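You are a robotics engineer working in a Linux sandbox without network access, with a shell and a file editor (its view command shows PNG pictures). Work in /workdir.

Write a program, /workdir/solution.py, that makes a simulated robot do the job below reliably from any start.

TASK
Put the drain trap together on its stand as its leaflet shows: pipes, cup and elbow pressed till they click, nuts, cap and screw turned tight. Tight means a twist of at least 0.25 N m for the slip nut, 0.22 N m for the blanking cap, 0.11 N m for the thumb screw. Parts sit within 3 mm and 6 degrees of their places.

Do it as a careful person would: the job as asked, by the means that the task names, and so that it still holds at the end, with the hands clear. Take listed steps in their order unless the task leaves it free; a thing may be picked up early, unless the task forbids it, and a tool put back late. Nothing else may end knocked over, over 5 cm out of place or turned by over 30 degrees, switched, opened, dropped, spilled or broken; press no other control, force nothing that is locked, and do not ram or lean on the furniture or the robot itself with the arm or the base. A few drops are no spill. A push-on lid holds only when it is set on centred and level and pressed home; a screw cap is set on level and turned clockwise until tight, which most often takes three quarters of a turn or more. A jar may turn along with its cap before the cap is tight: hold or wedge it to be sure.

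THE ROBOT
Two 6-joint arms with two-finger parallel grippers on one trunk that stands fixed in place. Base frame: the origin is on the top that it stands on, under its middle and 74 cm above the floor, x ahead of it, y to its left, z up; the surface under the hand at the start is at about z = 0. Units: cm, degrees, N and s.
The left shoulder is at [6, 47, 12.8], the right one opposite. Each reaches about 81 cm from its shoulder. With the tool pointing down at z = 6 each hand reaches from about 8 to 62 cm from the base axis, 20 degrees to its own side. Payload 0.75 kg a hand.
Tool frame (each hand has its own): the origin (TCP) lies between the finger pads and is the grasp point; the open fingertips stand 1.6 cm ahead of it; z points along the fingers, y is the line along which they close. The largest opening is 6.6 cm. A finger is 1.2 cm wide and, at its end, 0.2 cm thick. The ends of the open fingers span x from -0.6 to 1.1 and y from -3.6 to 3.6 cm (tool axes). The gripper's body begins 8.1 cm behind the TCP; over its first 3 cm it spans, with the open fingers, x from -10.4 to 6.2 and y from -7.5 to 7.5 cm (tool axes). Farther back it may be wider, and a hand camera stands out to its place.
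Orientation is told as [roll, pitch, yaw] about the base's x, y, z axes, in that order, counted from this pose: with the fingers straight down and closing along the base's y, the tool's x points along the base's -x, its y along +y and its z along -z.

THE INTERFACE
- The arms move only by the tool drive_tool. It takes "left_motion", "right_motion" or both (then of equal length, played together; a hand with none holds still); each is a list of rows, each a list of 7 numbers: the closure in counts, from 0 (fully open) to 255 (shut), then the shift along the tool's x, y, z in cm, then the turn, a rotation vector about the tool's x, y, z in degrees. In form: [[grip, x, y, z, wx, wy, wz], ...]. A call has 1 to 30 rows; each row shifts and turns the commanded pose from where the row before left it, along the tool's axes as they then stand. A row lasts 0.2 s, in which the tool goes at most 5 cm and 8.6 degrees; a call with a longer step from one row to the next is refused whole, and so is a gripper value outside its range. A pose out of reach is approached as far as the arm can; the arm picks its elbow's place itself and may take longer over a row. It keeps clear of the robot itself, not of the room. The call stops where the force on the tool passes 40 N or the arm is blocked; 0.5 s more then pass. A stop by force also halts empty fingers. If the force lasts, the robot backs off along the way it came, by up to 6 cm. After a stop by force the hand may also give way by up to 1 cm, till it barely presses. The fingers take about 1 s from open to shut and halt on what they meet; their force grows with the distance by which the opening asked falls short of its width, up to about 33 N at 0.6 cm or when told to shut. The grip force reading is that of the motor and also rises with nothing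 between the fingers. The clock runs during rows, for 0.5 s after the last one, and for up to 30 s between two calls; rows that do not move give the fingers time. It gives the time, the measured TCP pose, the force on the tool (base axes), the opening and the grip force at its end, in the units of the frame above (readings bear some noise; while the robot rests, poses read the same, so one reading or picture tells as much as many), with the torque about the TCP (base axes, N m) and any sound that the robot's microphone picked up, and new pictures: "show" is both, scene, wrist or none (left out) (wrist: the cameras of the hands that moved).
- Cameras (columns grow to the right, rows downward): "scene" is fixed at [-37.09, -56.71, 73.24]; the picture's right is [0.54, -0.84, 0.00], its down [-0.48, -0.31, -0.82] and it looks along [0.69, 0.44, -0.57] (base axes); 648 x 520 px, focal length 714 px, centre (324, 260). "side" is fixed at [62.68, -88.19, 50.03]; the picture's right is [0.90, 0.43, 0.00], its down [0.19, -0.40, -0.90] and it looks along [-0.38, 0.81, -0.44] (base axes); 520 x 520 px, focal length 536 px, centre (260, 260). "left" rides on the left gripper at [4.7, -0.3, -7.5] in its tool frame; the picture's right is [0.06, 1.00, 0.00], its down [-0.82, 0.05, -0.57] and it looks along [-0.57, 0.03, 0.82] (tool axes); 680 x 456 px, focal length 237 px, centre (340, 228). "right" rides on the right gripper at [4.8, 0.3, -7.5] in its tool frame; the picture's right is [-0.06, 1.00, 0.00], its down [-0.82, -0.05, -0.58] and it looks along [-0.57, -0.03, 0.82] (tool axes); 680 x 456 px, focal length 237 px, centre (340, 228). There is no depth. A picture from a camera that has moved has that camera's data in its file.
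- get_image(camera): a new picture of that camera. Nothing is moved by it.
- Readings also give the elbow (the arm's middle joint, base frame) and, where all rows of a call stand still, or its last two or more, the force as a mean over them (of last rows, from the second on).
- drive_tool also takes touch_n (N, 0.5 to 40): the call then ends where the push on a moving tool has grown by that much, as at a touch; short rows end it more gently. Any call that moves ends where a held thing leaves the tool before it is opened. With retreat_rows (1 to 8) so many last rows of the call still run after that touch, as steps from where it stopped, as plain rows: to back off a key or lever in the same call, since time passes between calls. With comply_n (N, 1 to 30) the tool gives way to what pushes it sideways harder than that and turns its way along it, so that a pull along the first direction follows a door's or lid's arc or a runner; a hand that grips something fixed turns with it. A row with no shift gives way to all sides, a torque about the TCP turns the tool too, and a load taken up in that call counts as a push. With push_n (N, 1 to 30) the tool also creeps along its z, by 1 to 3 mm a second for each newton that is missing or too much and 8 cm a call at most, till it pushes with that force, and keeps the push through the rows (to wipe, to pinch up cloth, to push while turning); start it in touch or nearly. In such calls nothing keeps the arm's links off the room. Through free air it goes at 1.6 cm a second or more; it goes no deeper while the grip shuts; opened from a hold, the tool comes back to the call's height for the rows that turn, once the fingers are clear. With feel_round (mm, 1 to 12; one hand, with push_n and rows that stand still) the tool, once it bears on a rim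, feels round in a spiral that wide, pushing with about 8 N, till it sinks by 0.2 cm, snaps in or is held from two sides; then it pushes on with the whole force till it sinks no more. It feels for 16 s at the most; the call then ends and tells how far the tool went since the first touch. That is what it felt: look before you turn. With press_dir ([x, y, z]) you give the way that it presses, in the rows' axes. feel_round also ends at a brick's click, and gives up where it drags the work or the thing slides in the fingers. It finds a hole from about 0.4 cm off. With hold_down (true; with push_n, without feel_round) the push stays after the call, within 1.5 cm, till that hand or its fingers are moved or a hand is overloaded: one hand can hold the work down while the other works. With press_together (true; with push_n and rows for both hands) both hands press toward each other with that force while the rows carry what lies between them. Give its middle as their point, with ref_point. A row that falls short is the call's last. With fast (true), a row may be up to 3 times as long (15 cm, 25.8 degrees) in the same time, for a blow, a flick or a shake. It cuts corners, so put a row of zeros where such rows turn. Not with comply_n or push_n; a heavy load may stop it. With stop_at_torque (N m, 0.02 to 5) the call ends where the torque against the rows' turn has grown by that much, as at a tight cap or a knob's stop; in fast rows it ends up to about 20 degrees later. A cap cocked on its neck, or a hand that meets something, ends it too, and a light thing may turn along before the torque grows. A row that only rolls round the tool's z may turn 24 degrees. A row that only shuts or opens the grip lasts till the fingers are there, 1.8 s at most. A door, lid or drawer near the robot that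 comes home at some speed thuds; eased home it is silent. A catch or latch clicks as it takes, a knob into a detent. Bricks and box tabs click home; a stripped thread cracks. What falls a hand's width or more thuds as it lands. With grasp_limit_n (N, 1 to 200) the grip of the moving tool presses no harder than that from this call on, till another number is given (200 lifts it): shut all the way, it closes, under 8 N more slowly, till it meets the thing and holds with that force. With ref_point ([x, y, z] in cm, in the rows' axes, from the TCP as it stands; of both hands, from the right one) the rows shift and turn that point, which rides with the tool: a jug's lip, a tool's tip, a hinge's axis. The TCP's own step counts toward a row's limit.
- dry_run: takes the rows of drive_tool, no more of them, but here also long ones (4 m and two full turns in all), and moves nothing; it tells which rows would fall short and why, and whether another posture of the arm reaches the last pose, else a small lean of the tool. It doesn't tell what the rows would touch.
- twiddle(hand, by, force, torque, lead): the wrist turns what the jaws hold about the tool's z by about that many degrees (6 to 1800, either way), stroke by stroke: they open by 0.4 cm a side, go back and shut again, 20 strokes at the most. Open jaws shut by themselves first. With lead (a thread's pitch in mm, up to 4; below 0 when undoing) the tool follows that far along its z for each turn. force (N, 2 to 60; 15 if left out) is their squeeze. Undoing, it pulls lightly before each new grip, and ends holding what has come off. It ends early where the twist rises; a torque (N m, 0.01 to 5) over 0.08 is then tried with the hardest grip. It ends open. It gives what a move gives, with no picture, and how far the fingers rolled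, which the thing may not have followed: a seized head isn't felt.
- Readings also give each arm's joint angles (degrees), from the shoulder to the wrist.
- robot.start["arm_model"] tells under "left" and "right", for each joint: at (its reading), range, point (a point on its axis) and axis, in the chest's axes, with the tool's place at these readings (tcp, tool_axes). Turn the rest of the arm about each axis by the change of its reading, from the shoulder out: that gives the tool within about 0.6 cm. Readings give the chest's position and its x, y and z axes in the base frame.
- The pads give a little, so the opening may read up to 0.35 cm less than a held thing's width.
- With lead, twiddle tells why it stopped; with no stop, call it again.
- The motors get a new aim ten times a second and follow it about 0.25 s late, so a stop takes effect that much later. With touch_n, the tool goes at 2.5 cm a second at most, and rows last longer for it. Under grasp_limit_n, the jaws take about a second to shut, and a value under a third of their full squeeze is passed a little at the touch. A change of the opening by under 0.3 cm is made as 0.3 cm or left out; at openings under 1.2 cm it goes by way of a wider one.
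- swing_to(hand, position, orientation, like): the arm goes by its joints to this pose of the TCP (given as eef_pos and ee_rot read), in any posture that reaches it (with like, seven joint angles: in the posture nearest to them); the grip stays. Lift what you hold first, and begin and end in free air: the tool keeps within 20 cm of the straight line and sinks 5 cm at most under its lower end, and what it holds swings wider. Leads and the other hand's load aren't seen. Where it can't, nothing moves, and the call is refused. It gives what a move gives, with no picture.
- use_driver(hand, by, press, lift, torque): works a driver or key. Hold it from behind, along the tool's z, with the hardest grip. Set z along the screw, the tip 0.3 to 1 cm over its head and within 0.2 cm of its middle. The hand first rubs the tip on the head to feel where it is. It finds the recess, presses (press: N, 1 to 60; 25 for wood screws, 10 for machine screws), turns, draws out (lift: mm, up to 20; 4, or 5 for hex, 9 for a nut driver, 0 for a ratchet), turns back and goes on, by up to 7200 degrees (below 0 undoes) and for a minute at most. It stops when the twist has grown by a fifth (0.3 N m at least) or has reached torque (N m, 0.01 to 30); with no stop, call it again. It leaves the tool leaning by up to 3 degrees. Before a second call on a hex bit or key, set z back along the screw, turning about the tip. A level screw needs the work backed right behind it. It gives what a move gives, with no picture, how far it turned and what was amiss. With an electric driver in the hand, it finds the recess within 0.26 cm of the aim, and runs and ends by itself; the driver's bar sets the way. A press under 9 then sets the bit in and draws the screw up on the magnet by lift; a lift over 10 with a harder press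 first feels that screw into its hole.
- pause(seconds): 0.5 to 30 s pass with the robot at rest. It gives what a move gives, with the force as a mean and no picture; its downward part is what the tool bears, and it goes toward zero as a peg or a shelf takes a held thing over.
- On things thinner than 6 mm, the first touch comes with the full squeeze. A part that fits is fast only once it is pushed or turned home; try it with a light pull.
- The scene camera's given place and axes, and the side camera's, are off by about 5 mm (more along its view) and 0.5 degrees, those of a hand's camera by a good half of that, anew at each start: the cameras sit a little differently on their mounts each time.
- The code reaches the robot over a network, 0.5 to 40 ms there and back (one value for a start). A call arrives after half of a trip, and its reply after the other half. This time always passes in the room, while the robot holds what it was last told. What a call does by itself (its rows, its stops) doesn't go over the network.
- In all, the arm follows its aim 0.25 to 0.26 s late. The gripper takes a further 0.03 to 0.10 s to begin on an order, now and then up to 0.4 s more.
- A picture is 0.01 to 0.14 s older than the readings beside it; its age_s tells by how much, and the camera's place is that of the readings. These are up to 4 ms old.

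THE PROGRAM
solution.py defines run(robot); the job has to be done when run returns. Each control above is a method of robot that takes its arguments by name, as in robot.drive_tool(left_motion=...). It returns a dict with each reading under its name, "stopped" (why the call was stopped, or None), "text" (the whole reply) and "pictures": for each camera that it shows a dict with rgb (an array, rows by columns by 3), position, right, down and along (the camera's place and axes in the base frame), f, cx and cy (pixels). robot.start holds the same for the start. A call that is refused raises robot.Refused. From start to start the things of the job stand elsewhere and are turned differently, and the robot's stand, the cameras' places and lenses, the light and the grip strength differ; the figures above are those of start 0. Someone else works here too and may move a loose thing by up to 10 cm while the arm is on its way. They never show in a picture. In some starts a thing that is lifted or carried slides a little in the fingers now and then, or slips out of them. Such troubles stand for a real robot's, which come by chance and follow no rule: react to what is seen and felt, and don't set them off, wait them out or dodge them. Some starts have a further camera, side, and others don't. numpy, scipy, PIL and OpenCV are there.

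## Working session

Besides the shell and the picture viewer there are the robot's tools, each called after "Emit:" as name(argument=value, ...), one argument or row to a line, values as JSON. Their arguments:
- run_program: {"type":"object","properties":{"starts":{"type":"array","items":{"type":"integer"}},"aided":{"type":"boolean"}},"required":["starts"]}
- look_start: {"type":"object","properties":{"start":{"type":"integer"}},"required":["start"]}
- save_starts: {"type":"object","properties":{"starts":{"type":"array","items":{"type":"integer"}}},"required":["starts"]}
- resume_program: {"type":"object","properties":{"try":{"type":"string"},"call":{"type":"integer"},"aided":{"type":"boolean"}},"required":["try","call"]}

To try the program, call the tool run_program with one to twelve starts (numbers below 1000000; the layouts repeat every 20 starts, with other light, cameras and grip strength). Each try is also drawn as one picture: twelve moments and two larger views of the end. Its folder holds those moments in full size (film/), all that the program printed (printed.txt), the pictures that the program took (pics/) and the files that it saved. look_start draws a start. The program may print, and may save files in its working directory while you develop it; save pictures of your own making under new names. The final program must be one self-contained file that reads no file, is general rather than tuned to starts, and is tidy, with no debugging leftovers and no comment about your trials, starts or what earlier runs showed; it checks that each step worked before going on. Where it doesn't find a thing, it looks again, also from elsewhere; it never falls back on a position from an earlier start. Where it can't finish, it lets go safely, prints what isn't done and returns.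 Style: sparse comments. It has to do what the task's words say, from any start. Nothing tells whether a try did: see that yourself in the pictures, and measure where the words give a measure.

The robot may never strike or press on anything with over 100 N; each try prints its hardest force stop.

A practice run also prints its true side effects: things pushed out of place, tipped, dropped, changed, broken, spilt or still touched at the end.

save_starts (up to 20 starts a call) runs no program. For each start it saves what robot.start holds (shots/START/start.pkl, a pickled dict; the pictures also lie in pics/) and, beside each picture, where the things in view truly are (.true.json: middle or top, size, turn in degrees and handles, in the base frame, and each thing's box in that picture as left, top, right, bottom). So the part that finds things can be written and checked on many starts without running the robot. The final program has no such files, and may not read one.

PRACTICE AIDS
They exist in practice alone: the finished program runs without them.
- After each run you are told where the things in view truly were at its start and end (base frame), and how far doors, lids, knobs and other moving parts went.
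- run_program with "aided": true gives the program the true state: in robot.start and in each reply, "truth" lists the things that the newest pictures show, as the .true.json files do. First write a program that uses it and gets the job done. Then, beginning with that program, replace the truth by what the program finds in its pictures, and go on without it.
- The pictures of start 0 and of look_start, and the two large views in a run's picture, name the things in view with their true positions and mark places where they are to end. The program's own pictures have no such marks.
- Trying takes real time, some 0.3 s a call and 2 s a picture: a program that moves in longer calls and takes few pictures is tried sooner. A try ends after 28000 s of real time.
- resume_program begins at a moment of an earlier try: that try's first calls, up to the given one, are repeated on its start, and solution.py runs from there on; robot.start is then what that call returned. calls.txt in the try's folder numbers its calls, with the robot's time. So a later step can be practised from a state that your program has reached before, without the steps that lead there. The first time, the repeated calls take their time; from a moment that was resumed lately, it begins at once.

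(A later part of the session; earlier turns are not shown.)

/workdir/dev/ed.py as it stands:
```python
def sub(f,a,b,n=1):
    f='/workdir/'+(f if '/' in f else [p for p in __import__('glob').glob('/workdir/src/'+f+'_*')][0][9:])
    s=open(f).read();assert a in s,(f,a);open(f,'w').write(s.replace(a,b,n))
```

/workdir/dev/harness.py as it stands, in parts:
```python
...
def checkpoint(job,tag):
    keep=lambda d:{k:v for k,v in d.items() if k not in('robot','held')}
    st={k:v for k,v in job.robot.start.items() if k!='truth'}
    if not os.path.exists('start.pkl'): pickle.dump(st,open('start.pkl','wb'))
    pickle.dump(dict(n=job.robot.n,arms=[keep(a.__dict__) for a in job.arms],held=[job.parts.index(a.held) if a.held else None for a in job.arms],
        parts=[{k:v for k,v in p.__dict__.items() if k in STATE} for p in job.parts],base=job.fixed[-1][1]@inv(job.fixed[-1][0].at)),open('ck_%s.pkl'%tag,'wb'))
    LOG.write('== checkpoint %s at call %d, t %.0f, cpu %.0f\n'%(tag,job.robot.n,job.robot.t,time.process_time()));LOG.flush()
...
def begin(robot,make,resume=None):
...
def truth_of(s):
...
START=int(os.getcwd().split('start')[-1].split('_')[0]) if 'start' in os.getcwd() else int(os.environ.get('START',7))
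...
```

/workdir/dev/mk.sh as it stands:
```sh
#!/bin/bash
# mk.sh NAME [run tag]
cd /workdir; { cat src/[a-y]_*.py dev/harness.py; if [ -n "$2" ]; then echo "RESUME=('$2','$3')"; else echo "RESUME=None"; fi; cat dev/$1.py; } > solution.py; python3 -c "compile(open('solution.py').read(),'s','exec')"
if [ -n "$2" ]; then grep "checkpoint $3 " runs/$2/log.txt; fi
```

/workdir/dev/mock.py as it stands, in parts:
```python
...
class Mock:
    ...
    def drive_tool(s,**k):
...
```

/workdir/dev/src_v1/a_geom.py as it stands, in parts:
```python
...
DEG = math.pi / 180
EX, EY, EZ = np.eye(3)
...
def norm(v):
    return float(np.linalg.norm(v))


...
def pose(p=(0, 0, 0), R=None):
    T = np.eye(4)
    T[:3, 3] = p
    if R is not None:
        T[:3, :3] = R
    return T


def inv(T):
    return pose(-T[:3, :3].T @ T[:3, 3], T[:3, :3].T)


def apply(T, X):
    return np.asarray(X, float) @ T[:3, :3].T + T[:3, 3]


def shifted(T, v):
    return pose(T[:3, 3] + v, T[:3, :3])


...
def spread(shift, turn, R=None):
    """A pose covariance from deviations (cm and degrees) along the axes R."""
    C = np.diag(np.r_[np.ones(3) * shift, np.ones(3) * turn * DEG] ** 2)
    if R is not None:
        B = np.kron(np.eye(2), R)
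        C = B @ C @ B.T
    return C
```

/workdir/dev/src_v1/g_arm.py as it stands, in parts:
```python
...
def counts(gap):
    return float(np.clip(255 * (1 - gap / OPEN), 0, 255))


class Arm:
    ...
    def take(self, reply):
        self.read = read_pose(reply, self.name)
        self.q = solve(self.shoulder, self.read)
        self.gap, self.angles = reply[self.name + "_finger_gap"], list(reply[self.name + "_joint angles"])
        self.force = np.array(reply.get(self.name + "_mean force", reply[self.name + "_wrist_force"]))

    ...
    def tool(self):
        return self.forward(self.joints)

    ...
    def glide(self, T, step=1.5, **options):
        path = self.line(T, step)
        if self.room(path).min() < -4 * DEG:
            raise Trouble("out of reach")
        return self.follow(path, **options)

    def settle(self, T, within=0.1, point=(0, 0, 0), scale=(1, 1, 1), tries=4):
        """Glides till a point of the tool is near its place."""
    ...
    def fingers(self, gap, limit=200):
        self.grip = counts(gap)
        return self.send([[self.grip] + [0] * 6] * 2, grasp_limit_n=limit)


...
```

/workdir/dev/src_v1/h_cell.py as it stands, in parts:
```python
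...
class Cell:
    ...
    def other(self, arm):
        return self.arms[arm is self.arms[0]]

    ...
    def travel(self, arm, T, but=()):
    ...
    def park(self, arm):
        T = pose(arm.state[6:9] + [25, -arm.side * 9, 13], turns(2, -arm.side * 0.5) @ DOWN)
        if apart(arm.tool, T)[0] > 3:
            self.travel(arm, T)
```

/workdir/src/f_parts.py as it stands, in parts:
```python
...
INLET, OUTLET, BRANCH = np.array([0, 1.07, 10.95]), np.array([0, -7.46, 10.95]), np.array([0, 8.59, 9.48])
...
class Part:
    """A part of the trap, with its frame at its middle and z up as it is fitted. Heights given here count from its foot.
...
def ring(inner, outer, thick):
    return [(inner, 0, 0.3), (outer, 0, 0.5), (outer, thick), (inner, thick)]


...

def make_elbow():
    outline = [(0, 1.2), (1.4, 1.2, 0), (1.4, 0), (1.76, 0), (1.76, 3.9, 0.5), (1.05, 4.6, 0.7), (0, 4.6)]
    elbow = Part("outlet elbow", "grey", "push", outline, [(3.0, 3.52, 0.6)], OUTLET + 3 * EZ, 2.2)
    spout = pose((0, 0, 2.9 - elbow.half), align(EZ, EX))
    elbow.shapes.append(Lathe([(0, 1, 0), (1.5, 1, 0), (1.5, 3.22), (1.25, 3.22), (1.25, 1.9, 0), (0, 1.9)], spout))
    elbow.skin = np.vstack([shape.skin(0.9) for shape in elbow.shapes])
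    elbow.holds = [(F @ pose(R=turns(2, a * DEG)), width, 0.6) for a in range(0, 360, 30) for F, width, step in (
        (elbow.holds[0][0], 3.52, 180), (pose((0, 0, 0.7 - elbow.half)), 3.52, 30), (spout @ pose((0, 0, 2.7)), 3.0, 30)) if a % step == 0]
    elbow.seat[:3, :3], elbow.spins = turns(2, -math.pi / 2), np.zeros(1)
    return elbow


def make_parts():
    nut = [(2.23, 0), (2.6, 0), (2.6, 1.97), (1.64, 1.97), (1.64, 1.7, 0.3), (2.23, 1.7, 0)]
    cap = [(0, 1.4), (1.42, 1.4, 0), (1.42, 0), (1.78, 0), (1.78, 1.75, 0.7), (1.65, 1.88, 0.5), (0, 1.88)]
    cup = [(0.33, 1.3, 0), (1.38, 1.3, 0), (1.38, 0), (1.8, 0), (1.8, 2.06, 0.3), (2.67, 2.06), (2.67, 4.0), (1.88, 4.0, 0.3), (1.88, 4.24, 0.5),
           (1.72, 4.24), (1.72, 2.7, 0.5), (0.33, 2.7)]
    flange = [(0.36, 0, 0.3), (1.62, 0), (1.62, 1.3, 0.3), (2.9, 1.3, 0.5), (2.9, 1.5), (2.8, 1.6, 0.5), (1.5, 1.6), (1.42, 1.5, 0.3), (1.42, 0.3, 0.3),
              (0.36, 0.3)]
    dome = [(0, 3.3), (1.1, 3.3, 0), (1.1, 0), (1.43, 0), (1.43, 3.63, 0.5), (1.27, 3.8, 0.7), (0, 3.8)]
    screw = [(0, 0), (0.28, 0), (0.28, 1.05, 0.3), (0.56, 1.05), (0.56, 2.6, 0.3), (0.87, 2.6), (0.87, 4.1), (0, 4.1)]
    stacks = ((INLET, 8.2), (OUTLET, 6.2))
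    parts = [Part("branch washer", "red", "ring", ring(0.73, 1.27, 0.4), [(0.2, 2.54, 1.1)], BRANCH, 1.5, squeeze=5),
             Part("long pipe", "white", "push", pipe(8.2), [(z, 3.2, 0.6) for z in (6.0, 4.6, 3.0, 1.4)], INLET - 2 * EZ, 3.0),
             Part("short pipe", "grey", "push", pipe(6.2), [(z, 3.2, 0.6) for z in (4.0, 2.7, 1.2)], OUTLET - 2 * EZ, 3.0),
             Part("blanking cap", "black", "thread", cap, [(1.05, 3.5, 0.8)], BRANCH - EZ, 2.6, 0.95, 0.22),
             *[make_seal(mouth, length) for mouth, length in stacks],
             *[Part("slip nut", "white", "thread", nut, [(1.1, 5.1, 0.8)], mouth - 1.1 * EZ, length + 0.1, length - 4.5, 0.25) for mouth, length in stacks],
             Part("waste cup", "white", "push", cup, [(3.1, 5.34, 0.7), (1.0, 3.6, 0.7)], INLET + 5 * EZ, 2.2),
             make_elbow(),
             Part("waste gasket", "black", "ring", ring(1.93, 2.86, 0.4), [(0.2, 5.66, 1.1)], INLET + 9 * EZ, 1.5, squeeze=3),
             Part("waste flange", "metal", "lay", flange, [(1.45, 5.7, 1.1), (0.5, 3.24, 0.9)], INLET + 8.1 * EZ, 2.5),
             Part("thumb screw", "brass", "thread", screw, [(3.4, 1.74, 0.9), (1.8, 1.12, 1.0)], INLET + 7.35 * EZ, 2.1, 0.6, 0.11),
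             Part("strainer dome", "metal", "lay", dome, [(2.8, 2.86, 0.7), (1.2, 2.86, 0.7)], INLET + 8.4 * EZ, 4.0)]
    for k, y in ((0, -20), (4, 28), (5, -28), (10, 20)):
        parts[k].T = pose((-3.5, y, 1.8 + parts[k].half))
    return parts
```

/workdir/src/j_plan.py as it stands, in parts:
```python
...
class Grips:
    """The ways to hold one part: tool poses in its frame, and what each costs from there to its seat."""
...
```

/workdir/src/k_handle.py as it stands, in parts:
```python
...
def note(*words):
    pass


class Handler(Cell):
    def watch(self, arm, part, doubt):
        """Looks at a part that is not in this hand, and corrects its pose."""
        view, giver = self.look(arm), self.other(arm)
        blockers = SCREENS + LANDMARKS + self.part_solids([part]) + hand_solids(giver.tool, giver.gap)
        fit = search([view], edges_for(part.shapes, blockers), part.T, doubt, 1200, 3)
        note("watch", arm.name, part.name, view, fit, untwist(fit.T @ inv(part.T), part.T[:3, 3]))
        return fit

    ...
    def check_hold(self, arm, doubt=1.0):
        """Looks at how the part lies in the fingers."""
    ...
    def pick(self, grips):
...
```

```bash
cd /workdir; cat src/k_handle.py src/l_fit.py dev/harness.py dev/x3.py dev/x7.py dev/sv.py dev/ed.py dev/lg.sh
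```

```text
# ---------------------------------------------------------------- taking, passing and carrying parts

def note(*words):
    pass


class Handler(Cell):
    def watch(self, arm, part, doubt):
        """Looks at a part that is not in this hand, and corrects its pose."""
        view, giver = self.look(arm), self.other(arm)
        blockers = SCREENS + LANDMARKS + self.part_solids([part]) + hand_solids(giver.tool, giver.gap)
        fit = search([view], edges_for(part.shapes, blockers), part.T, doubt, 1200, 3)
        note("watch", arm.name, part.name, view, fit, untwist(fit.T @ inv(part.T), part.T[:3, 3]))
        return fit

    def grab(self, arm, part, G, width, opening):
        """Comes to the part along the fingers, watching it, and closes on it."""
        passed = self.other(arm).held is part
        arm.grip = counts(opening)
        self.travel(arm, part.T @ G @ pose((0, 0, -5.5)))
        for back, doubt in ((2.4, spread(0.4, 5) if passed else spread((0.5, 0.5, 0.12), 5)), (0, spread(0.15, 2))):
            fit = self.watch(arm, part, doubt)
            if fit.score < 0.2:
                raise Trouble("the %s is not where it was" % part.name)
            part.T = fit.T
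            arm.glide(part.T @ G @ pose((0, 0, -back)), 1.0, rest=1)
        off = apart(arm.tool, part.T @ G)[0]
        if off < 0.8:
            off = arm.settle(part.T @ G, 0.13, tries=3)
        if off > 0.5:
            raise Trouble("the hand is held off the " + part.name)
        if part.sink:
            arm.glide(shifted(part.T @ G, -part.sink * EZ), 0.3, rest=2, touching=True)
            arm.relax()
        T = inv(arm.tool) @ part.T
        reply = arm.fingers(0, part.squeeze)
        note("grab", off, arm.gap, width, reply)
        if abs(arm.gap - width + 0.1) > min(0.6, 0.5 * width):
            raise Trouble("the fingers missed the " + part.name)
        T[:3, :3] = align(T[:3, 2], T[:3, 2] * [1, 0, 1]) @ T[:3, :3] if abs(G[2, 1]) < 0.01 else T[:3, :3]
        T[1, 3] = inv(G)[1, 3]
        arm.held, part.in_hand = part, T

    def check_hold(self, arm, doubt=1.0):
        """Looks at how the part lies in the fingers."""
        part, view = arm.held, self.look(arm)
        tool = arm.tool
        C = spread(np.array([0.2, 0.06, 0.2]) * doubt, np.array([1.5, 4, 1.5]) * doubt * (0.25 if part.kind == "ring" else 1), tool[:3, :3])
        fit = search([view], edges_for(part.shapes), tool @ part.in_hand, C, 800, 3)
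        note("hold", arm.name, part.name, view, fit, untwist(inv(tool) @ fit.T @ inv(part.in_hand), part.in_hand[:3, 3]))
        if fit.score > 0.25:
            part.in_hand = inv(tool) @ fit.T
        return fit

    def pick(self, grips):
        part = grips.part
        part.T = upright_spin(part, part.T)
        arm, G, width, opening = grips.pick(self.arms)
        self.park(self.other(arm))
        self.grab(arm, part, G, width, opening)
        arm.glide(arm.within_reach(shifted(arm.tool, 4.5 * EZ)), 1.0, rest=1)
        self.check_hold(arm)
        return arm

    def hand_over(self, grips, giver):
        part, taker = grips.part, self.other(giver)
        T, G, width = grips.exchange(giver)
        self.travel(giver, T)
        self.check_hold(giver)
        part.T = giver.tool @ part.in_hand
        self.grab(taker, part, G, width, min(width + SPREAD_OPEN, OPEN))
        giver.held = None
        self.let_go(giver, 1.2, 7)
        self.check_hold(taker)
        self.park(giver)
        return taker

    def let_go(self, arm, wider, back):
        if arm.held:
            arm.held.T, arm.held = arm.tool @ arm.held.in_hand, None
        arm.fingers(min(arm.gap + wider, OPEN))
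        arm.glide(arm.within_reach(arm.tool @ pose((0, 0, -back))), 1.0, rest=1)

    def fetch(self, part):
        """Takes the part up, into a hand that can bring it to its seat. Gives that arm and the part's pose there."""
        grips = Grips(self, part)
        arm = next((arm for arm in self.arms if arm.held is part), None) or self.pick(grips)
        for _ in range(4):
            held = inv(part.in_hand)
            cost = grips.seat_costs(arm, held[None], np.array([arm.gap + 0.1]))[0]
            if cost.min() < (grips.meeting(held, arm.gap + 0.15).min(1) + grips.outlook[self.other(arm)]).min() + 0.3:
                return arm, part.seat @ grips.spun[np.argmin(cost)]
            arm = self.hand_over(grips, arm)
        raise Trouble("no grip brings the %s to its place" % part.name)

    def aim_over(self, arm, seat):
        """Brings the held part just over its seat."""
        part = arm.held
        self.park(self.other(arm))
        self.travel(arm, arm.within_reach(shifted(seat, (part.lift + 0.8) * EZ) @ inv(part.in_hand)))
        for height in (part.lift - 0.2, part.lift - 0.5):
            self.check_hold(arm, 0.6)
            arm.settle(shifted(seat, height * EZ) @ inv(part.in_hand), 0.07, apply(part.in_hand, (0, 0, -part.half)), (1, 1, 0.3))


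# ---------------------------------------------------------------- fitting parts

class Fitter(Handler):
    def height(self, arm):
        part = arm.held
        return (arm.tool @ part.in_hand)[2, 3] - part.seat[2, 3]

    def lower(self, arm, seat, goal):
        """Takes the held part straight down to a height over its seat; gives how far it stays short."""
        part = arm.held
        for height in np.linspace(self.height(arm), goal, int(abs(self.height(arm) - goal) / 0.7) + 2)[1:]:
            arm.glide(shifted(seat, height * EZ) @ inv(part.in_hand), 0.5, rest=2, touching=height < part.lift - 0.9)
            note("down", height, (arm.tool @ part.in_hand)[:3, 3] - seat[:3, 3], arm.force)
            if self.height(arm) > height + 0.55:
                break
        return self.height(arm) - goal

    def feel(self, arm, force):
        reply = arm.send([[arm.grip] + [0] * 6] * 10, push_n=force, feel_round=3, press_dir=(-arm.tool[2, :3]).tolist())
        note("felt", self.height(arm), arm.force)
        return reply

    def put(self, part):
        arm, seat = self.fetch(part)
        note("held", part)
        self.aim_over(arm, seat)
        note("over", part)
        goal = part.start - 0.1
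        if part.sink:
            goal = part.start + 0.05 - part.half - apply(inv(part.in_hand), hand_balls(0)[0])[:, 2].min()
        short = self.lower(arm, seat, goal)
        if part.kind == "push":
            for force in (20, 30, 30):
                if 'snap' in self.feel(arm, force)['text']:
                    break
        elif short > 0.5 and part.kind != "ring":
            self.feel(arm, 8)
        self.check_hold(arm)
        note("down", part)
        arm.relax()
        self.let_go(arm, 0.95 if part.sink else 1.2, part.lift - part.start + 2)
        guess = part.T
        part.T = shifted(part.seat, max(min(part.start, 1), 0) * EZ)
        fit = self.watch(arm, part, spread((0.15, 0.15, 0.8), 3))
        part.T = fit.T
        note("put", part)

    def turning_grip(self, part):
        """The arm, the grip along the part's axis, and how far that grip can turn on from there."""
        F, width, depth = part.holds[0]
        grips, best = Grips(self, part), (np.inf,)
        G = grips.spun[::-1] @ F @ pose((0, 0, depth), DOWN)
        solids = self.obstacles(but=[part])
        for arm in self.arms:
            cost = np.maximum(*[grips.rate(arm, T @ G, np.full(len(G), width + 1.3), solids) for T in (part.T, shifted(part.seat, -0.4 * EZ))])
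            roll = arm.inverse(part.T @ G)[:, 5]
            for first in range(len(G)):
                for n in range(4, 18):
                    span = (first + np.arange(n + 1)) % len(G)
                    value = cost[span].max() + 2.0 / n
                    if roll[span[-1]] > roll[first] and value < best[0]:
                        best = value, arm, G[first], n * 15
        note("turner", best[0], best[-1])
        if not np.isfinite(best[0]):
            raise Trouble("no hand reaches the %s to turn it" % part.name)
        return best[1:]

    def twist_felt(self, arm, reply):
        return float(-arm.tool[:3, 2] @ reply[arm.name + "_torque"])

    def tighten(self, part):
        width = part.holds[0][1]
        part.T = pose(part.T[:3, 3])
        arm, G, sweep = self.turning_grip(part)
        self.park(self.other(arm))
        self.grab(arm, part, G, width, min(width + 1.3, OPEN))
        turned = 0
        for _ in range(30):
            start, below = arm.q[5], self.height(arm)
            arm.glide(shifted(arm.tool, -0.15 * EZ), touching=True)
            reply = arm.roll(sweep, 12 if below > 0.45 else 6, stop_at_torque=0.07 + 0.3 * part.torque)
            turned += (arm.q[5] - start) / DEG
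            note("stroke", turned, arm.tool[:3, 3], arm.force, self.twist_felt(arm, reply))
            tight = False
            if reply["stopped"]:
                for _ in range(12):
                    reply = arm.roll(1.5, 1.5)
                    note("snug", self.twist_felt(arm, reply), (arm.aim - arm.q)[5] / DEG)
                    if self.twist_felt(arm, reply) > 1.3 * part.torque + 0.07:
                        tight = True
                        break
            arm.relax()
            part.T, arm.held = pose((arm.tool @ part.in_hand)[:3, 3]), None
            arm.fingers(min(arm.gap + 1.1, OPEN))
            if tight:
                break
            arm.roll((start - arm.aim[5]) / DEG, 20)
            part.T = pose(self.watch(arm, part, spread(0.15, 1.5)).T[:3, 3])
            note("turning", part)
            arm.settle(part.T @ G, 0.15, tries=3)
            arm.relax()
            arm.fingers(0)
            arm.held, part.in_hand = part, inv(arm.tool) @ part.T
        self.let_go(arm, 0, part.lift + 1)
        part.T = self.watch(arm, part, spread(0.2, 2)).T
        note("tight", part)


# ================= development harness
import pickle,json,glob,time,traceback
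np.set_printoptions(precision=2,suppress=True,linewidth=200)
class Spy:
    def __init__(s,robot,n=0):
        s.r,s.n,s.start,s.Refused,s.t,s.truth=robot,n,robot.start,robot.Refused,0,None
    def __getattr__(s,name):
        def call(**k):
            s.n+=1
            try: r=getattr(s.r,name)(**k)
            except s.Refused as e: LOG.write('   #%d %s REFUSED %s\n'%(s.n,name,str(e)[:300]));raise
            s.t=r.get('t',s.t)
            if r.get('truth'): s.truth=r['truth']
            o={a:b for a,b in k.items() if 'motion' not in a and a not in('hand','seconds','stop_at_torque','press_dir','show','grasp_limit_n','position','orientation','like')}
            extra=[l for l in r.get('text','').split('\n') if not l.startswith(('left_','right_','t:','chest')) and 'joints allow a turn' not in l and not l.startswith('stops so far')]
            if name!='get_image' and (extra or o): LOG.write('   #%d t%.0f %s %s: %s\n'%(s.n,s.t,name,o or '',' | '.join(extra).replace('; the commanded pose is now the measured one','')[:500]));LOG.flush()
            return r
        return call
LOG=open('log.txt','w');VIEWS=open('views.pkl','wb');JOB=[None]
def note(*words):
    out=[];rec={}
    if isinstance(words[-1],Part):
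        tell(JOB[0],words[-1],words[0])
        if words[0] in('held','over','put'): checkpoint(JOB[0],'%s%d'%(words[0],JOB[0].parts.index(words[-1])))
        return
    for w in words:
        if isinstance(w,View): rec['view']=w;out.append('sure %.2f'%getattr(w,'sure',0))
        elif isinstance(w,Fit): rec['fit']=w;out.append('score %.2f n%d'%(w.score,w.count))
        elif isinstance(w,dict): out.append('F %s %s'%(w['left_finger_force'],w['right_finger_force']))
        elif isinstance(w,np.ndarray) and w.shape==(6,): out.append('%s %s'%(w[:3].round(2),(w[3:]/DEG).round(1)))
        elif isinstance(w,(float,np.floating)): out.append('%.2f'%w)
        else: out.append(str(w))
    job=JOB[0];LOG.write('#%d '%job.robot.n+' '.join(out)+'\n');LOG.flush()
    if 'view' in rec:
        v=rec['view'];pickle.dump(dict(n=job.robot.n,words=[w for w in words if isinstance(w,str)],png=cv2.imencode('.png',v.rgb)[1],T=v.T,free=np.packbits(v.free),f=v.f,c=v.c,sure=getattr(v,'sure',0),
            fit=rec['fit'].T if 'fit' in rec else None,score=rec['fit'].score if 'fit' in rec else 0,tools={a.name:(a.tool,a.gap) for a in job.arms},parts=[(p.T,p.done) for p in job.parts]),VIEWS);VIEWS.flush()
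def checkpoint(job,tag):
    keep=lambda d:{k:v for k,v in d.items() if k not in('robot','held')}
    st={k:v for k,v in job.robot.start.items() if k!='truth'}
    if not os.path.exists('start.pkl'): pickle.dump(st,open('start.pkl','wb'))
    pickle.dump(dict(n=job.robot.n,arms=[keep(a.__dict__) for a in job.arms],held=[job.parts.index(a.held) if a.held else None for a in job.arms],
        parts=[{k:v for k,v in p.__dict__.items() if k in STATE} for p in job.parts],base=job.fixed[-1][1]@inv(job.fixed[-1][0].at)),open('ck_%s.pkl'%tag,'wb'))
    LOG.write('== checkpoint %s at call %d, t %.0f, cpu %.0f\n'%(tag,job.robot.n,job.robot.t,time.process_time()));LOG.flush()
STATE=('T','in_hand','done','placed','seat')
def begin(robot,make,resume=None):
    spy=Spy(robot)
    if resume:
        run_,tag=resume;ck=pickle.load(open('/workdir/runs/%s/ck_%s.pkl'%(run_,tag),'rb'));spy.start=pickle.load(open('/workdir/runs/%s/start.pkl'%run_,'rb'))
    job=JOB[0]=make(spy)
    if resume:
        spy.n=ck['n']
        for a,d,h in zip(job.arms,ck['arms'],ck['held']): a.__dict__.update({'adrift':True,**d});a.held=None if h is None else job.parts[h]
        for p,d in zip(job.parts,ck['parts']): p.__dict__.update({k:v for k,v in d.items() if k!='seat' or d['done']})
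        feet=[rod(a.shoulder*[1,1,0],a.shoulder*[1,1,.2],11) for a in job.arms]
        job.fixed=job.fixed+place([rod((0,0,0),(0,0,12),7),rod((0,0,6),(-22,0,60),4)]+feet,ck['base'])
    return job
def truth_of(s):
    out=[]
    for f in glob.glob(f'/workdir/shots/{s%20}/pics/*.true.json'):
        j=json.load(open(f))
        for t in (j if isinstance(j,list) else j['things']):
            if not any(o['name']==t['name'] and o['centre']==t['centre'] for o in out): out.append(t)
    by={t['name']:np.array(t['centre']) for t in out}
    c=(by['waste gasket']-[-3.5,20,0] if 'waste gasket' in by else by['trap stand'])*[1,1,0]
    return [dict(t,centre=np.array(t['centre'])-c) for t in out],c
START=int(os.getcwd().split('start')[-1].split('_')[0]) if 'start' in os.getcwd() else int(os.environ.get('START',7))
def tell(job,part,tag=''):
    c=truth_of(START)[1]
    ts=[t for t in job.robot.truth or [] if t['name']==part.name]
    if ts:
        ref=next((a.tool@part.in_hand for a in job.arms if a.held is part),part.T)[:3,3];t=min(ts,key=lambda t:norm(t['centre']-c-ref))
        note('TRUE',tag,part.name,t['centre']-c,'tilt',t['tilt'],'yaw',t['yaw'],'believed',ref,'seat',part.seat[:3,3])
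def survey(job):
    views=[]
    for arm in job.arms:
        job.park(job.other(arm));arm.grip=0
        for x,y,pitch in((0,18,2),(0,33,2),(13,33,12),(13,20,12),(12,7,14)):
            T=arm.within_reach(pose((x,arm.side*y,21),DOWN@turns(1,-pitch*DEG)))
            job.travel(arm,T);v=job.look(arm);note('survey',arm.name,v);views.append(v)
    return views
def aided_find(job,views):
    tr=[dict(t) for t in truth_of(START)[0]];c=truth_of(START)[1]
    for t in tr:
        new=[np.array(u['centre'])-c for u in job.robot.truth or [] if u['name']==t['name'] and norm(np.array(u['centre'])-c-t['centre'])<4]
        if new: t['centre']=new[0]
    for p in job.parts:
        if p.T is None:
            t=max((t for t in tr if t['name']==p.name),key=lambda t:t['centre'][1]);tr=[x for x in tr if x is not t]
            vs=sorted([v for v in views if v.look_up(v.free,v.project(t['centre'])[0]+np.array([[0,0],[20,0],[-20,0],[0,20],[0,-20]])).all()],key=lambda v:norm(v.eye-t['centre']))[:3]
            f=locate(p,vs,t['centre'][:2],SCREENS+LANDMARKS);p.T=f.T
            note('found',p.name,f,len(vs),f.T[:3,3]-t['centre'],'tilt',angle(f.T[:3,2],EZ)/DEG,t['tilt'])

MOVES=open('moves.pkl','wb');_follow=Arm.follow
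def _logged(self,path,rest=0,**o):
    e=dict(arm=self.name,n=self.robot.n,q0=self.q.copy(),aim0=self.aim.copy(),slack=self.slack.copy(),path=np.asarray(path)-self.state[:6],rest=rest,o=o,adrift=self.adrift,t0=self.robot.t)
    r=_follow(self,path,rest,**o);e.update(q1=self.q.copy(),aim1=self.aim.copy(),t1=self.robot.t,stopped=r['stopped'],force=self.force,torque=r[self.name+'_torque']);pickle.dump(e,MOVES);MOVES.flush();return r
Arm.follow=_logged
def guarded(f):
    def run(robot):
        try: f(robot)
        except Exception: t=traceback.format_exc();LOG.write(t[-900:]);LOG.flush();print(t.strip().split('\n')[-1])
    return run

@guarded
def run(robot):
    job=begin(robot,Fitter,RESUME)
    if not RESUME: job.find_stand();aided_find(job,survey(job));checkpoint(job,'found')
    for k,part in enumerate(job.parts):
        if part.done: continue
        if not(RESUME and RESUME[1]=='put%d'%k): job.put(part)
        if part.kind=='thread': job.tighten(part)
        part.done=True;checkpoint(job,'done%d'%k)

def trace(job,arm,part,n):
    c=truth_of(START)[1];out=[]
    for i in range(n):
        r=job.robot.drive_tool(**{arm.name+'_motion':[[arm.grip]+[0]*6]*3},show='wrist');arm.take(r)
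        t=min((t for t in job.robot.truth if t['name']==part.name),key=lambda t:norm(t['centre']-c-arm.tool[:3,3]))
        out.append('[g%.2f F%.1f in%s z%.1f t%d]'%(arm.gap,r[arm.name+'_finger_force'],apply(inv(arm.tool),t['centre']-c),t['centre'][2],t['tilt']))
    return ' '.join(out)
@guarded
def run(robot):
    job=begin(robot,Fitter,('025_start7','done9'))
    part=job.parts[10];arm=job.arms[0];job.park(job.other(arm))
    T=min((part.T@pose((0,0,.8),turns(2,a*DEG)@DOWN)@pose((-.25,0,0)) for a in (90,-90)),key=lambda T:-arm.room(arm.inverse(T)))
    G=inv(part.T)@T;arm.grip=0
    job.travel(arm,part.T@G@pose((0,0,-5.5)))
    for f in (3,5,8,14,30):
        arm.fingers(6.6)
        for back in (2.4,0):
            part.T=pose(job.watch(arm,part,spread((.3,.3,.05),.5)).T[:3,3]);arm.glide(part.T@G@pose((0,0,-back)),1.,rest=1)
        arm.settle(part.T@G,.1);arm.fingers(0,f);a=trace(job,arm,part,2)
        arm.glide(shifted(arm.tool,1.2*EZ),.5,rest=1);b=trace(job,arm,part,3);job.check_hold(arm) if arm.held else job.watch(arm,part,spread(.1,1))
        note(f,a,'up',b)
        if arm.gap>4: arm.glide(shifted(part.T@G,.15*EZ),.5,rest=1)
        arm.fingers(6.6);arm.glide(part.T@G@pose((0,0,-4)))
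"""sv.py RUN sel [scale] [crop]: show logged views. sel = comma list of call numbers or a word"""
import sys;sys.path.insert(0,'/workdir/dev')
from dv import *
G=load('a','b','c','d','e','f')
def recs(run):
    f=open(glob.glob(f'/workdir/runs/{run}*/views.pkl')[0],'rb');out=[]
    while True:
        try: out.append(pickle.load(f))
        except Exception: return out
def vw(e):
    rgb=cv2.imdecode(e['png'],1)
    v=G['View'](dict(rgb=rgb,f=e['f'],cx=e['c'][0]+.5,cy=e['c'][1]+.5),e['T']);v.free=np.unpackbits(e['free'])[:rgb.shape[0]*rgb.shape[1]].reshape(rgb.shape[:2]).copy();v.e=e;v.sure=e['sure'];return v
if __name__=='__main__':
    run,sel=sys.argv[1:3];scale=float(sys.argv[3]) if len(sys.argv)>3 else .7;half=int(sys.argv[4]) if len(sys.argv)>4 else 0
    over=len(sys.argv)<=5
    R=recs(run);R=[e for e in R if (str(e['n']) in sel.split(',') or any(s in ' '.join(e['words']) for s in sel.split(',') if not s.isdigit()))]
    parts=G['make_parts']();ims=[]
    for e in R:
        v=vw(e);sets=[];p=next((p for p in parts if p.name in e['words']),None)
        blk=G['SCREENS']
        sets=[v.edges(G['LANDMARKS'],blk,9.)[0]] if over else []
        crop=None
        if p is not None and e['fit'] is not None:
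            if over: sets.append(v.edges(p.solids(e['fit']),(),6.)[0])
            if half: u=v.project(e['fit'][:3,3])[0];crop=(u[0]-half,u[1]-half,u[0]+half,u[1]+half)
        elif half: u=v.project(G['INLET']+[0,0,3])[0];crop=(u[0]-half,u[1]-half,u[0]+half,u[1]+half)
        ims.append(draw(v,sets,scale,crop))
    cols=max(1,int(1500//ims[0].shape[1]))
    sheet(ims,'/workdir/v/s.png',cols,['%d %s %.2f %.2f'%(e['n'],' '.join(e['words'])[:22],e['sure'],e['score']) for e in R])
def sub(f,a,b,n=1):
    f='/workdir/'+(f if '/' in f else [p for p in __import__('glob').glob('/workdir/src/'+f+'_*')][0][9:])
    s=open(f).read();assert a in s,(f,a);open(f,'w').write(s.replace(a,b,n))
#!/bin/bash
# lg.sh RUN [pattern]: short log
grep -v '^  File\|^    [ a-z~^]\|Traceback\|checkpoint \(held\|over\|put\)' /workdir/runs/$1*/log.txt | grep "${2:-.}" | sed 's/ seat \[[^]]*\]//; s/  */ /g; s/\[ /[/g; s/drive_tool //; s/(the readings are from after the stop)//' | cut -c1-${3:-190}
```

```bash
cd /workdir; dev/lg.sh 026 . 600; python3 dev/sv.py 026 gasket 2 100 no; ls runs/026*; ls start0/pics
```

```text
#622 watch left waste gasket sure 0.00 score 0.73 n167 [-0.14 -0.17 0.1 ] [0.2 0.2 -0. ]
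#624 watch left waste gasket sure 0.00 score 0.69 n173 [-0.03 -0. 0.02] [0.1 0.2 -0. ]
#633 watch left waste gasket sure 0.00 score 0.23 n140 [0.15 0.04 0.15] [1.4 0. 0. ]
#633 3 [g5.58 F5.6 in[0.13 -0.21 0.67] z2.0 t0] [g5.58 F5.3 in[0.13 -0.21 0.67] z2.0 t0] up [g3.84 F2.2 in[0.07 -0.25 1.62] z2.2 t0] [g3.84 F1.5 in[0.06 -0.21 1.58] z2.3 t0] [g3.84 F1.9 in[0.03 -0.28 1.62] z2.3 t0]
#637 watch left waste gasket sure 0.00 score 0.64 n173 [-0.02 0.01 0.03] [0.2 0.3 -0. ]
#639 watch left waste gasket sure 0.00 score 0.63 n173 [-0.01 0.01 0.01] [0.1 0.4 -0. ]
 #644 t1011 : stopped in row 5 (left hand): the held thing left the tool
#648 watch left waste gasket sure 0.00 score 0.19 n93 [0.08 -0.02 -0.06] [-0. 0. -0.]
#648 5 [g5.56 F5.2 in[0.1 -0.24 0.81] z2.0 t0] [g5.56 F6.1 in[0.2 -0.24 0.81] z2.0 t0] up [g1.90 F0.0 in[0.13 1.59 2.16] z1.8 t16] [g0.68 F8.2 in[0.23 2.09 2.16] z1.8 t16] [g0.66 F6.9 in[0.33 2.09 2.16] z1.8 t16]
#652 watch left waste gasket sure 0.00 score 0.25 n173 [0.07 -0.02 -0.08] [-0.2 -0. 0. ]
#654 watch left waste gasket sure 0.00 score 0.24 n173 [0.02 0.02 -0.05] [-0.1 -0. 0. ]
 #664 t1033 : stopped in row 3 (left hand): the held thing left the tool
#667 watch left waste gasket sure 0.00 score 0.21 n96 [-0.01 0.01 0.01] [0.1 0. 0. ]
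#667 8 [g3.91 F9.5 in[0.35 2.12 1.02] z1.8 t16] [g3.91 F10.0 in[0.35 2.12 1.02] z1.8 t16] up [g2.55 F0.0 in[0.51 2.12 2.14] z1.8 t16] [g0.66 F5.3 in[0.31 2.21 2.15] z1.8 t14] [g0.65 F4.8 in[0.31 2.21 2.15] z1.8 t14]
#671 watch left waste gasket sure 0.00 score 0.26 n173 [-0.02 0. -0.04] [-0.1 -0. -0. ]
#673 watch left waste gasket sure 0.00 score 0.25 n173 [0.02 0. -0.01] [-0.1 0. -0. ]
 #684 t1056 : stopped in row 3 (left hand): the held thing left the tool
#686 watch left waste gasket sure 0.00 score 0.29 n88 [-0.02 0.01 0.03] [0. -0. -0.]
#686 14 [g3.89 F13.2 in[-0.08 2.23 1.15] z1.7 t17] [g3.89 F12.9 in[-0.07 2.23 1.15] z1.7 t17] up [g3.89 F12.9 in[0.21 2.2 1.67] z1.7 t17] [g1.56 F0.0 in[0.11 2.23 2.35] z1.7 t17] [g0.00 F0.1 in[0.81 2.22 1.85] z2.2 t2]
#690 watch left waste gasket sure 0.00 score 0.27 n173 [-0.02 0.02 -0.02] [-0. 0. -0.]
#692 watch left waste gasket sure 0.00 score 0.25 n173 [-0.01 -0.01 0. ] [0. 0. 0.]
#705 watch left waste gasket sure 0.00 score 0.24 n129 [-0.36 0.09 0.07] [-0.1 0.1 -0. ]
#705 30 [g3.88 F32.8 in[0.79 2.12 1.04] z1.8 t15] [g3.88 F33.1 in[0.79 2.12 1.04] z1.8 t15] up [g3.88 F32.5 in[0.83 2.14 1.23] z1.8 t15] [g3.88 F32.4 in[0.81 2.16 1.25] z1.8 t15] [g3.88 F32.1 in[0.81 2.16 1.16] z1.9 t15]
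calls.txt
film
film.png
log.txt
moves.pkl
pics
printed.txt
solution.py
views.pkl
000_left.json
000_left.png
000_right.json
000_right.png
000_scene.json
000_scene.png
000_side.json
000_side.png
```

View /workdir/v/s.png

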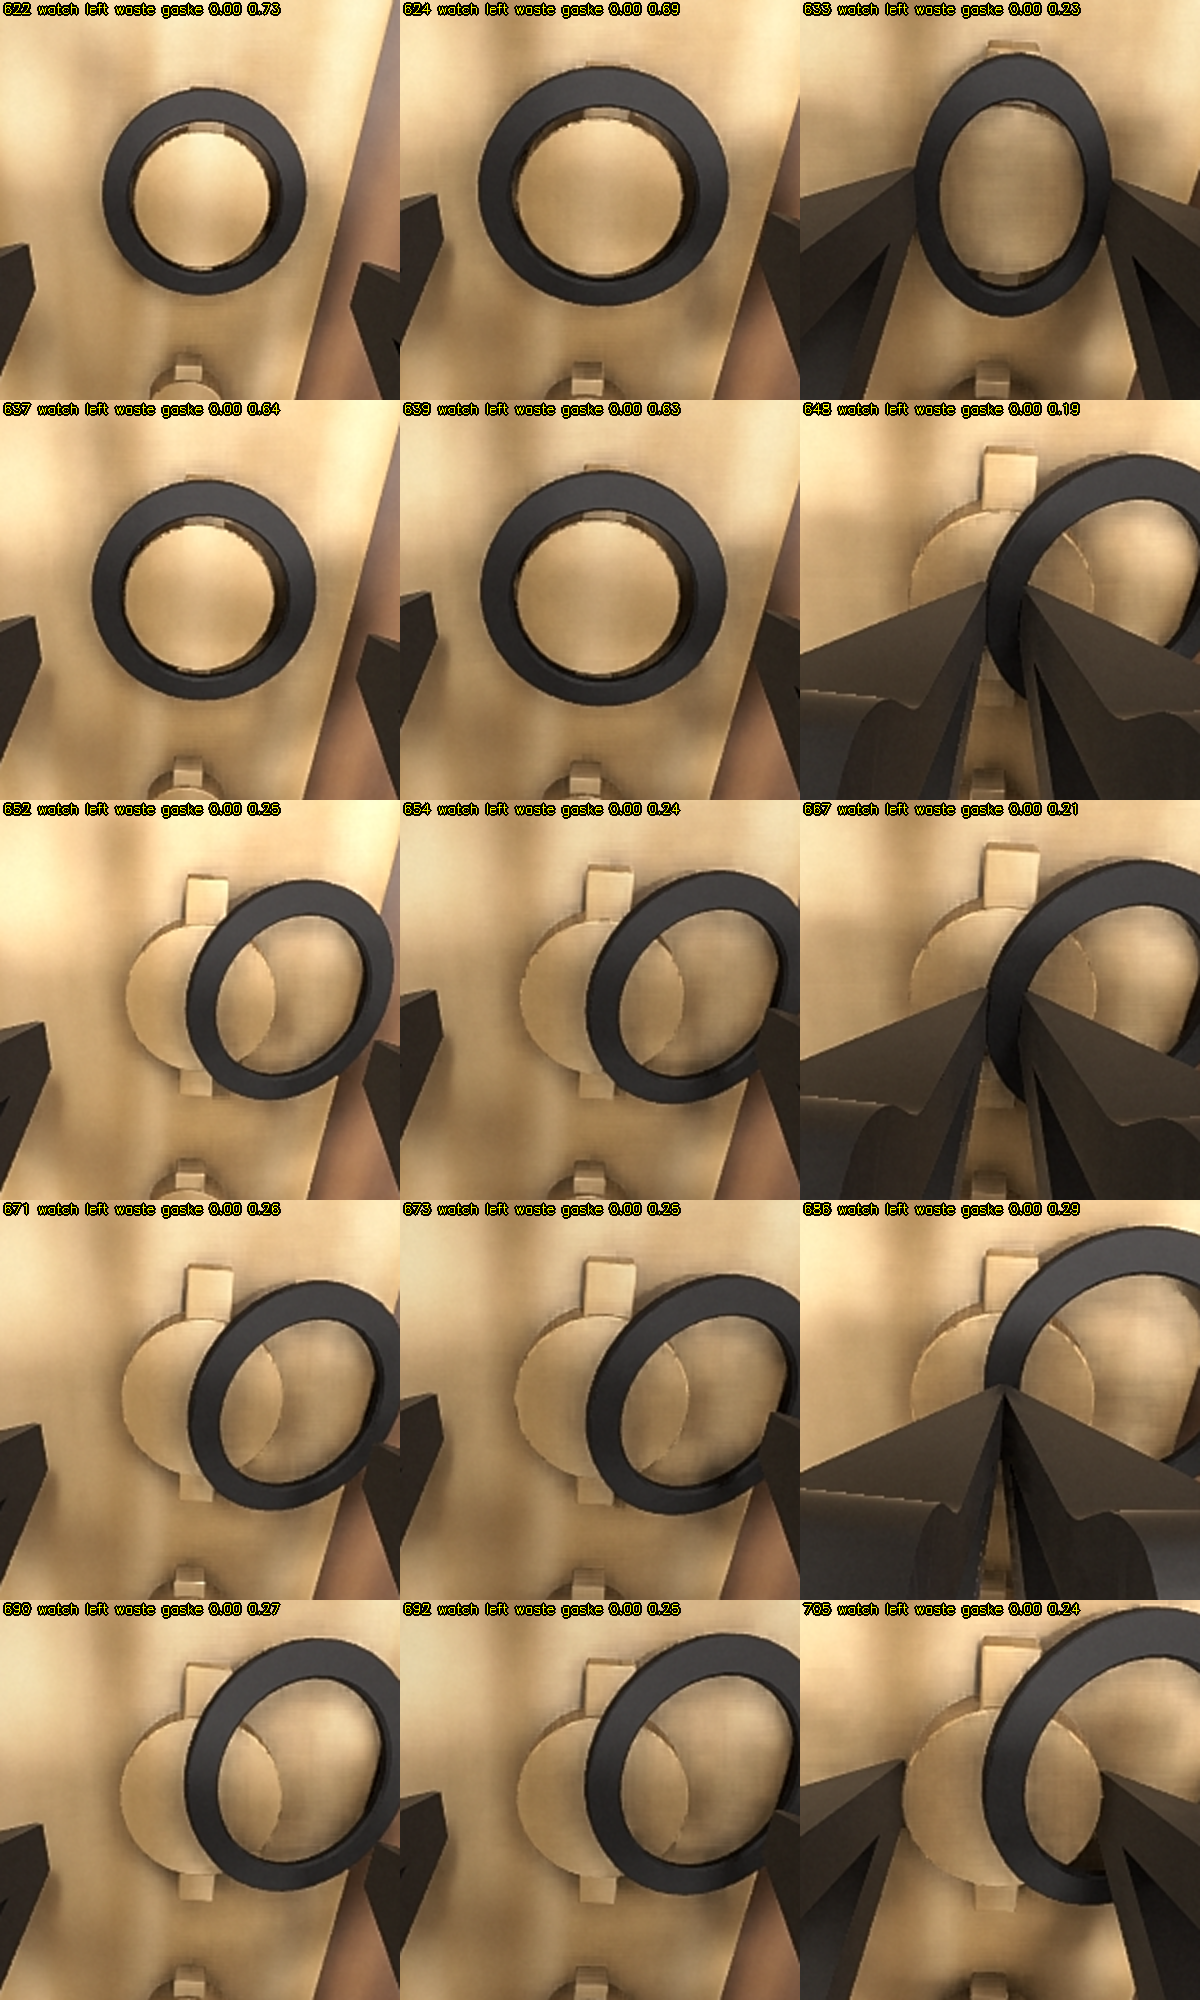

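```bash
cd /workdir; cat > /tmp/e.py <<'EOF'
import sys;sys.path.insert(0,'/workdir/dev')
from ed import *
sub('f','''def make_elbow():''','''def make_gasket():
    gasket = Part("waste gasket", "black", "ring", ring(1.93, 2.86, 0.4), [], INLET + 9 * EZ, 1.5, 0.25)
    gasket.holds = [(pose((0, y, 0.35)), 0.75, 1.56) for y in (-2.55, 2.55)]
    gasket.tilts, gasket.sink = np.array([-14, -7, 0, 7, 14]) * DEG, 0.65
    return gasket


def make_elbow():''')
sub('f','''Part("waste gasket", "black", "ring", ring(1.93, 2.86, 0.4), [(0.2, 5.66, 1.1)], INLET + 9 * EZ, 1.5, squeeze=3),''','make_gasket(),')
EOF
python3 /tmp/e.py
cat > dev/x8.py <<'EOF'

def trace(job,arm,part,n):
    c=truth_of(START)[1];out=[]
    for i in range(n):
        r=job.robot.drive_tool(**{arm.name+'_motion':[[arm.grip]+[0]*6]*3},show='wrist');arm.take(r)
        t=min((t for t in job.robot.truth if t['name']==part.name),key=lambda t:norm(t['centre']-c-arm.tool[:3,3]))
        out.append('[g%.2f F%.1f in%s at%s t%d tipz %.2f f%s]'%(arm.gap,r[arm.name+'_finger_force'],apply(inv(arm.tool),t['centre']-c),t['centre']-c,t['tilt'],apply(arm.tool,(.3,0,1.56))[2],arm.force))
    return ' '.join(out)
@guarded
def run(robot):
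    job=begin(robot,Fitter,('025_start7','done9'))
    part=job.parts[10];grips=Grips(job,part)
    arm,G,width,opening=grips.pick(job.arms);job.park(job.other(arm));note(arm.name,(part.T@G)[:3,:].ravel(),opening)
    arm.grip=counts(opening)
    job.travel(arm,part.T@G@pose((0,0,-5.5)))
    for back in (2.4,0):
        part.T=pose(job.watch(arm,part,spread((.3,.3,.05),.5)).T[:3,3]);arm.glide(part.T@G@pose((0,0,-back)),1.,rest=1)
    arm.settle(part.T@G,.1);note('over',trace(job,arm,part,1))
    arm.glide(shifted(part.T@G,-part.sink*EZ),.3,rest=2,touching=True);note('down',trace(job,arm,part,1));job.watch(arm,part,spread(.1,1))
    for g in (1.6,1.2,0):
        arm.fingers(g,12);note('shut',trace(job,arm,part,1));job.watch(arm,part,spread(.1,1))
    arm.held,part.in_hand=part,inv(arm.tool)@part.T
    for i in range(3):
        arm.glide(shifted(arm.tool,.8*EZ),.4,rest=1);note('up',trace(job,arm,part,1))
    job.check_hold(arm,2)
    arm.fingers(0);note('hard',trace(job,arm,part,2));job.check_hold(arm,2)
    checkpoint(job,'lifted')
EOF
dev/mk.sh x8 025_start7 done9
```

```text
== checkpoint done9 at call 617, t 978, cpu 8
```

Emit:
resume_program(
  try="025_start7",
  call=617,
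  aided=true,
)

```text
start 7: the program ran to its end; ended at 1007 s after 31 calls; force stops 0; side effects: tp gasket is still touched; picture: runs/027_start7/film.png
truly, at the start (base frame, cm): pipe seal middle [28.8, 22.5, 2.1], turned -90.0 degrees; pipe seal middle [28.8, -33.5, 2.1], turned -90.0 degrees; branch washer middle [28.8, -25.5, 2.0], turned -90.0 degrees; waste gasket middle [28.8, 14.5, 2.0], turned -90.0 degrees; waste flange middle [43.3, -4.4, 1.7], turned -171.0 degrees; strainer dome middle [44.8, -18.3, 2.8], turned 19.0 degrees; long pipe middle [53.3, 6.4, 2.4], turned -180.0 degrees; short pipe middle [43.8, 4.1, 2.4], turned 128.0 degrees; slip nut middle [33.2, 31.7, 1.0], turned -68.0 degrees; slip nut middle [42.3, -34.3, 1.9], turned 93.0 degrees; outlet elbow middle [53.8, -34.3, 1.7], turned -81.0 degrees; blanking cap middle [53.2, -25.6, 1.0], turned -178.0 degrees; waste cup middle [48.1, 19.3, 3.0], turned -54.0 degrees; thumb screw middle [53.0, -10.6, 0.9], turned 35.0 degrees; trap stand middle [32.3, -5.5, 5.9], turned -90.0 degrees; trap parts board middle [37.3, -5.5, 1.1], turned -90.0 degrees
truly, at the end (base frame, cm): waste gasket middle [28.7, 14.7, 4.5], turned -93.0 degrees; waste flange middle [43.3, -4.3, 1.7], turned -171.0 degrees; strainer dome middle [44.8, -18.3, 2.8], turned 19.0 degrees; long pipe middle [32.4, -4.3, 13.0], turned -73.0 degrees; short pipe middle [32.4, -12.8, 12.0], turned -120.0 degrees; slip nut middle [32.4, -4.3, 10.9], turned 58.0 degrees; slip nut middle [32.5, -12.8, 11.0], turned 13.0 degrees; outlet elbow middle [32.3, -13.5, 16.3], turned -97.0 degrees; blanking cap middle [32.3, 3.2, 9.4], turned -85.0 degrees; waste cup middle [32.4, -4.3, 18.0],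 turned -131.0 degrees; thumb screw middle [53.0, -10.6, 0.9], turned 35.0 degrees; trap stand middle [32.4, -5.3, 5.9], turned -90.0 degrees; trap parts board middle [37.4, -5.4, 1.1], turned -90.0 degrees; yellow t-shirt middle [36.9, -60.7, 3.7], its own corners (two of the hem, then the upper outer ends) [[37.3, -68.6, 0.6], [36.5, -61.4, 0.6], [46.7, -55.8, 0.6], [29.2, -66.2, 0.6]], the middle of its top edge [39.2, -52.3, 1.0], 21% lying open; washing basket middle [37.8, -61.0, 4.0], turned 0.0 degrees; trap leaflet middle [66.0, 36.5, 13.3], turned -90.0 degrees
```

```bash
cd /workdir; dev/lg.sh 027 . 300; python3 dev/sv.py 027 gasket 1.5 100 no
```

```text
#619 left [-0.71 0.71 0. -1.5 0.71 0.71 0. 21.6 0. 0. -1. 3.91] 2.25
#621 watch left waste gasket sure 0.83 score 0.60 n140 [-0.11 0.04 0.05] [-0.3 0.2 0. ]
#623 watch left waste gasket sure 0.82 score 0.60 n124 [0. -0. 0.03] [-0.2 0.1 -0. ]
#625 over [g2.24 F0.0 in[0.1 -2.46 2.02] at[-3.5 20. 2. ] t0 tipz 2.46 f[0.42 -1.42 3.19]]
#627 down [g2.24 F0.0 in[0.2 -2.46 1.63] at[-3.5 20. 2. ] t0 tipz 2.06 f[-0.45 -1.07 16.03]]
#628 watch left waste gasket sure 0.00 score 0.60 n114 [-0.04 0.01 0.04] [-1.3 0.4 0. ]
#630 shut [g1.63 F1.8 in[0.23 -2.14 1.62] at[-3.5 20. 2. ] t0 tipz 2.05 f[-1.56 -2.88 16.35]]
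#631 watch left waste gasket sure 0.00 score 0.58 n115 [-0.03 -0. 0.03] [-1.2 0.3 -0. ]
#633 shut [g1.29 F2.6 in[0.2 -2.09 1.63] at[-3.6 19.9 2. ] t0 tipz 2.05 f[-2.6 -3.96 13.7 ]]
#634 watch left waste gasket sure 0.00 score 0.49 n105 [-0.11 0.06 0.19] [-0.2 2. -0. ]
#636 shut [g0.73 F12.7 in[0.33 -2.33 1.64] at[-3.6 20. 2. ] t0 tipz 2.06 f[-0.5 -2.74 12.66]]
#637 watch left waste gasket sure 0.00 score 0.55 n88 [-0.16 -0.04 0.05] [0.1 0.3 0. ]
#639 up [g0.73 F12.3 in[0.42 -2.28 1.65] at[-3.6 20.2 2.7] t0 tipz 2.78 f[0.1 -0.25 -4.62]]
#641 up [g0.73 F12.8 in[0.36 -2.28 1.61] at[-3.6 20.2 3.5] t0 tipz 3.55 f[-0.37 0.28 -4.98]]
#643 up [g0.73 F13.2 in[0.39 -2.33 1.55] at[-3.7 20.2 4.4] t1 tipz 4.38 f[-0.89 0.46 -4.93]]
#644 hold left waste gasket sure 0.00 score 0.51 n87 [0.08 -0.14 -0.06] [0. 0.7 -0. ]
#647 hard [g0.73 F12.4 in[0.37 -2.25 1.63] at[-3.6 20.2 4.4] t0 tipz 4.46 f[-0.06 -0.21 -4.59]] [g0.73 F12.8 in[0.39 -2.25 1.57] at[-3.6 20.2 4.5] t0 tipz 4.50 f[0.06 -0.43 -4.06]]
#648 hold left waste gasket sure 0.00 score 0.50 n88 [0. -0. 0.01] [-0. -0.1 0. ]
== checkpoint lifted at call 648, t 1007, cpu 1
```

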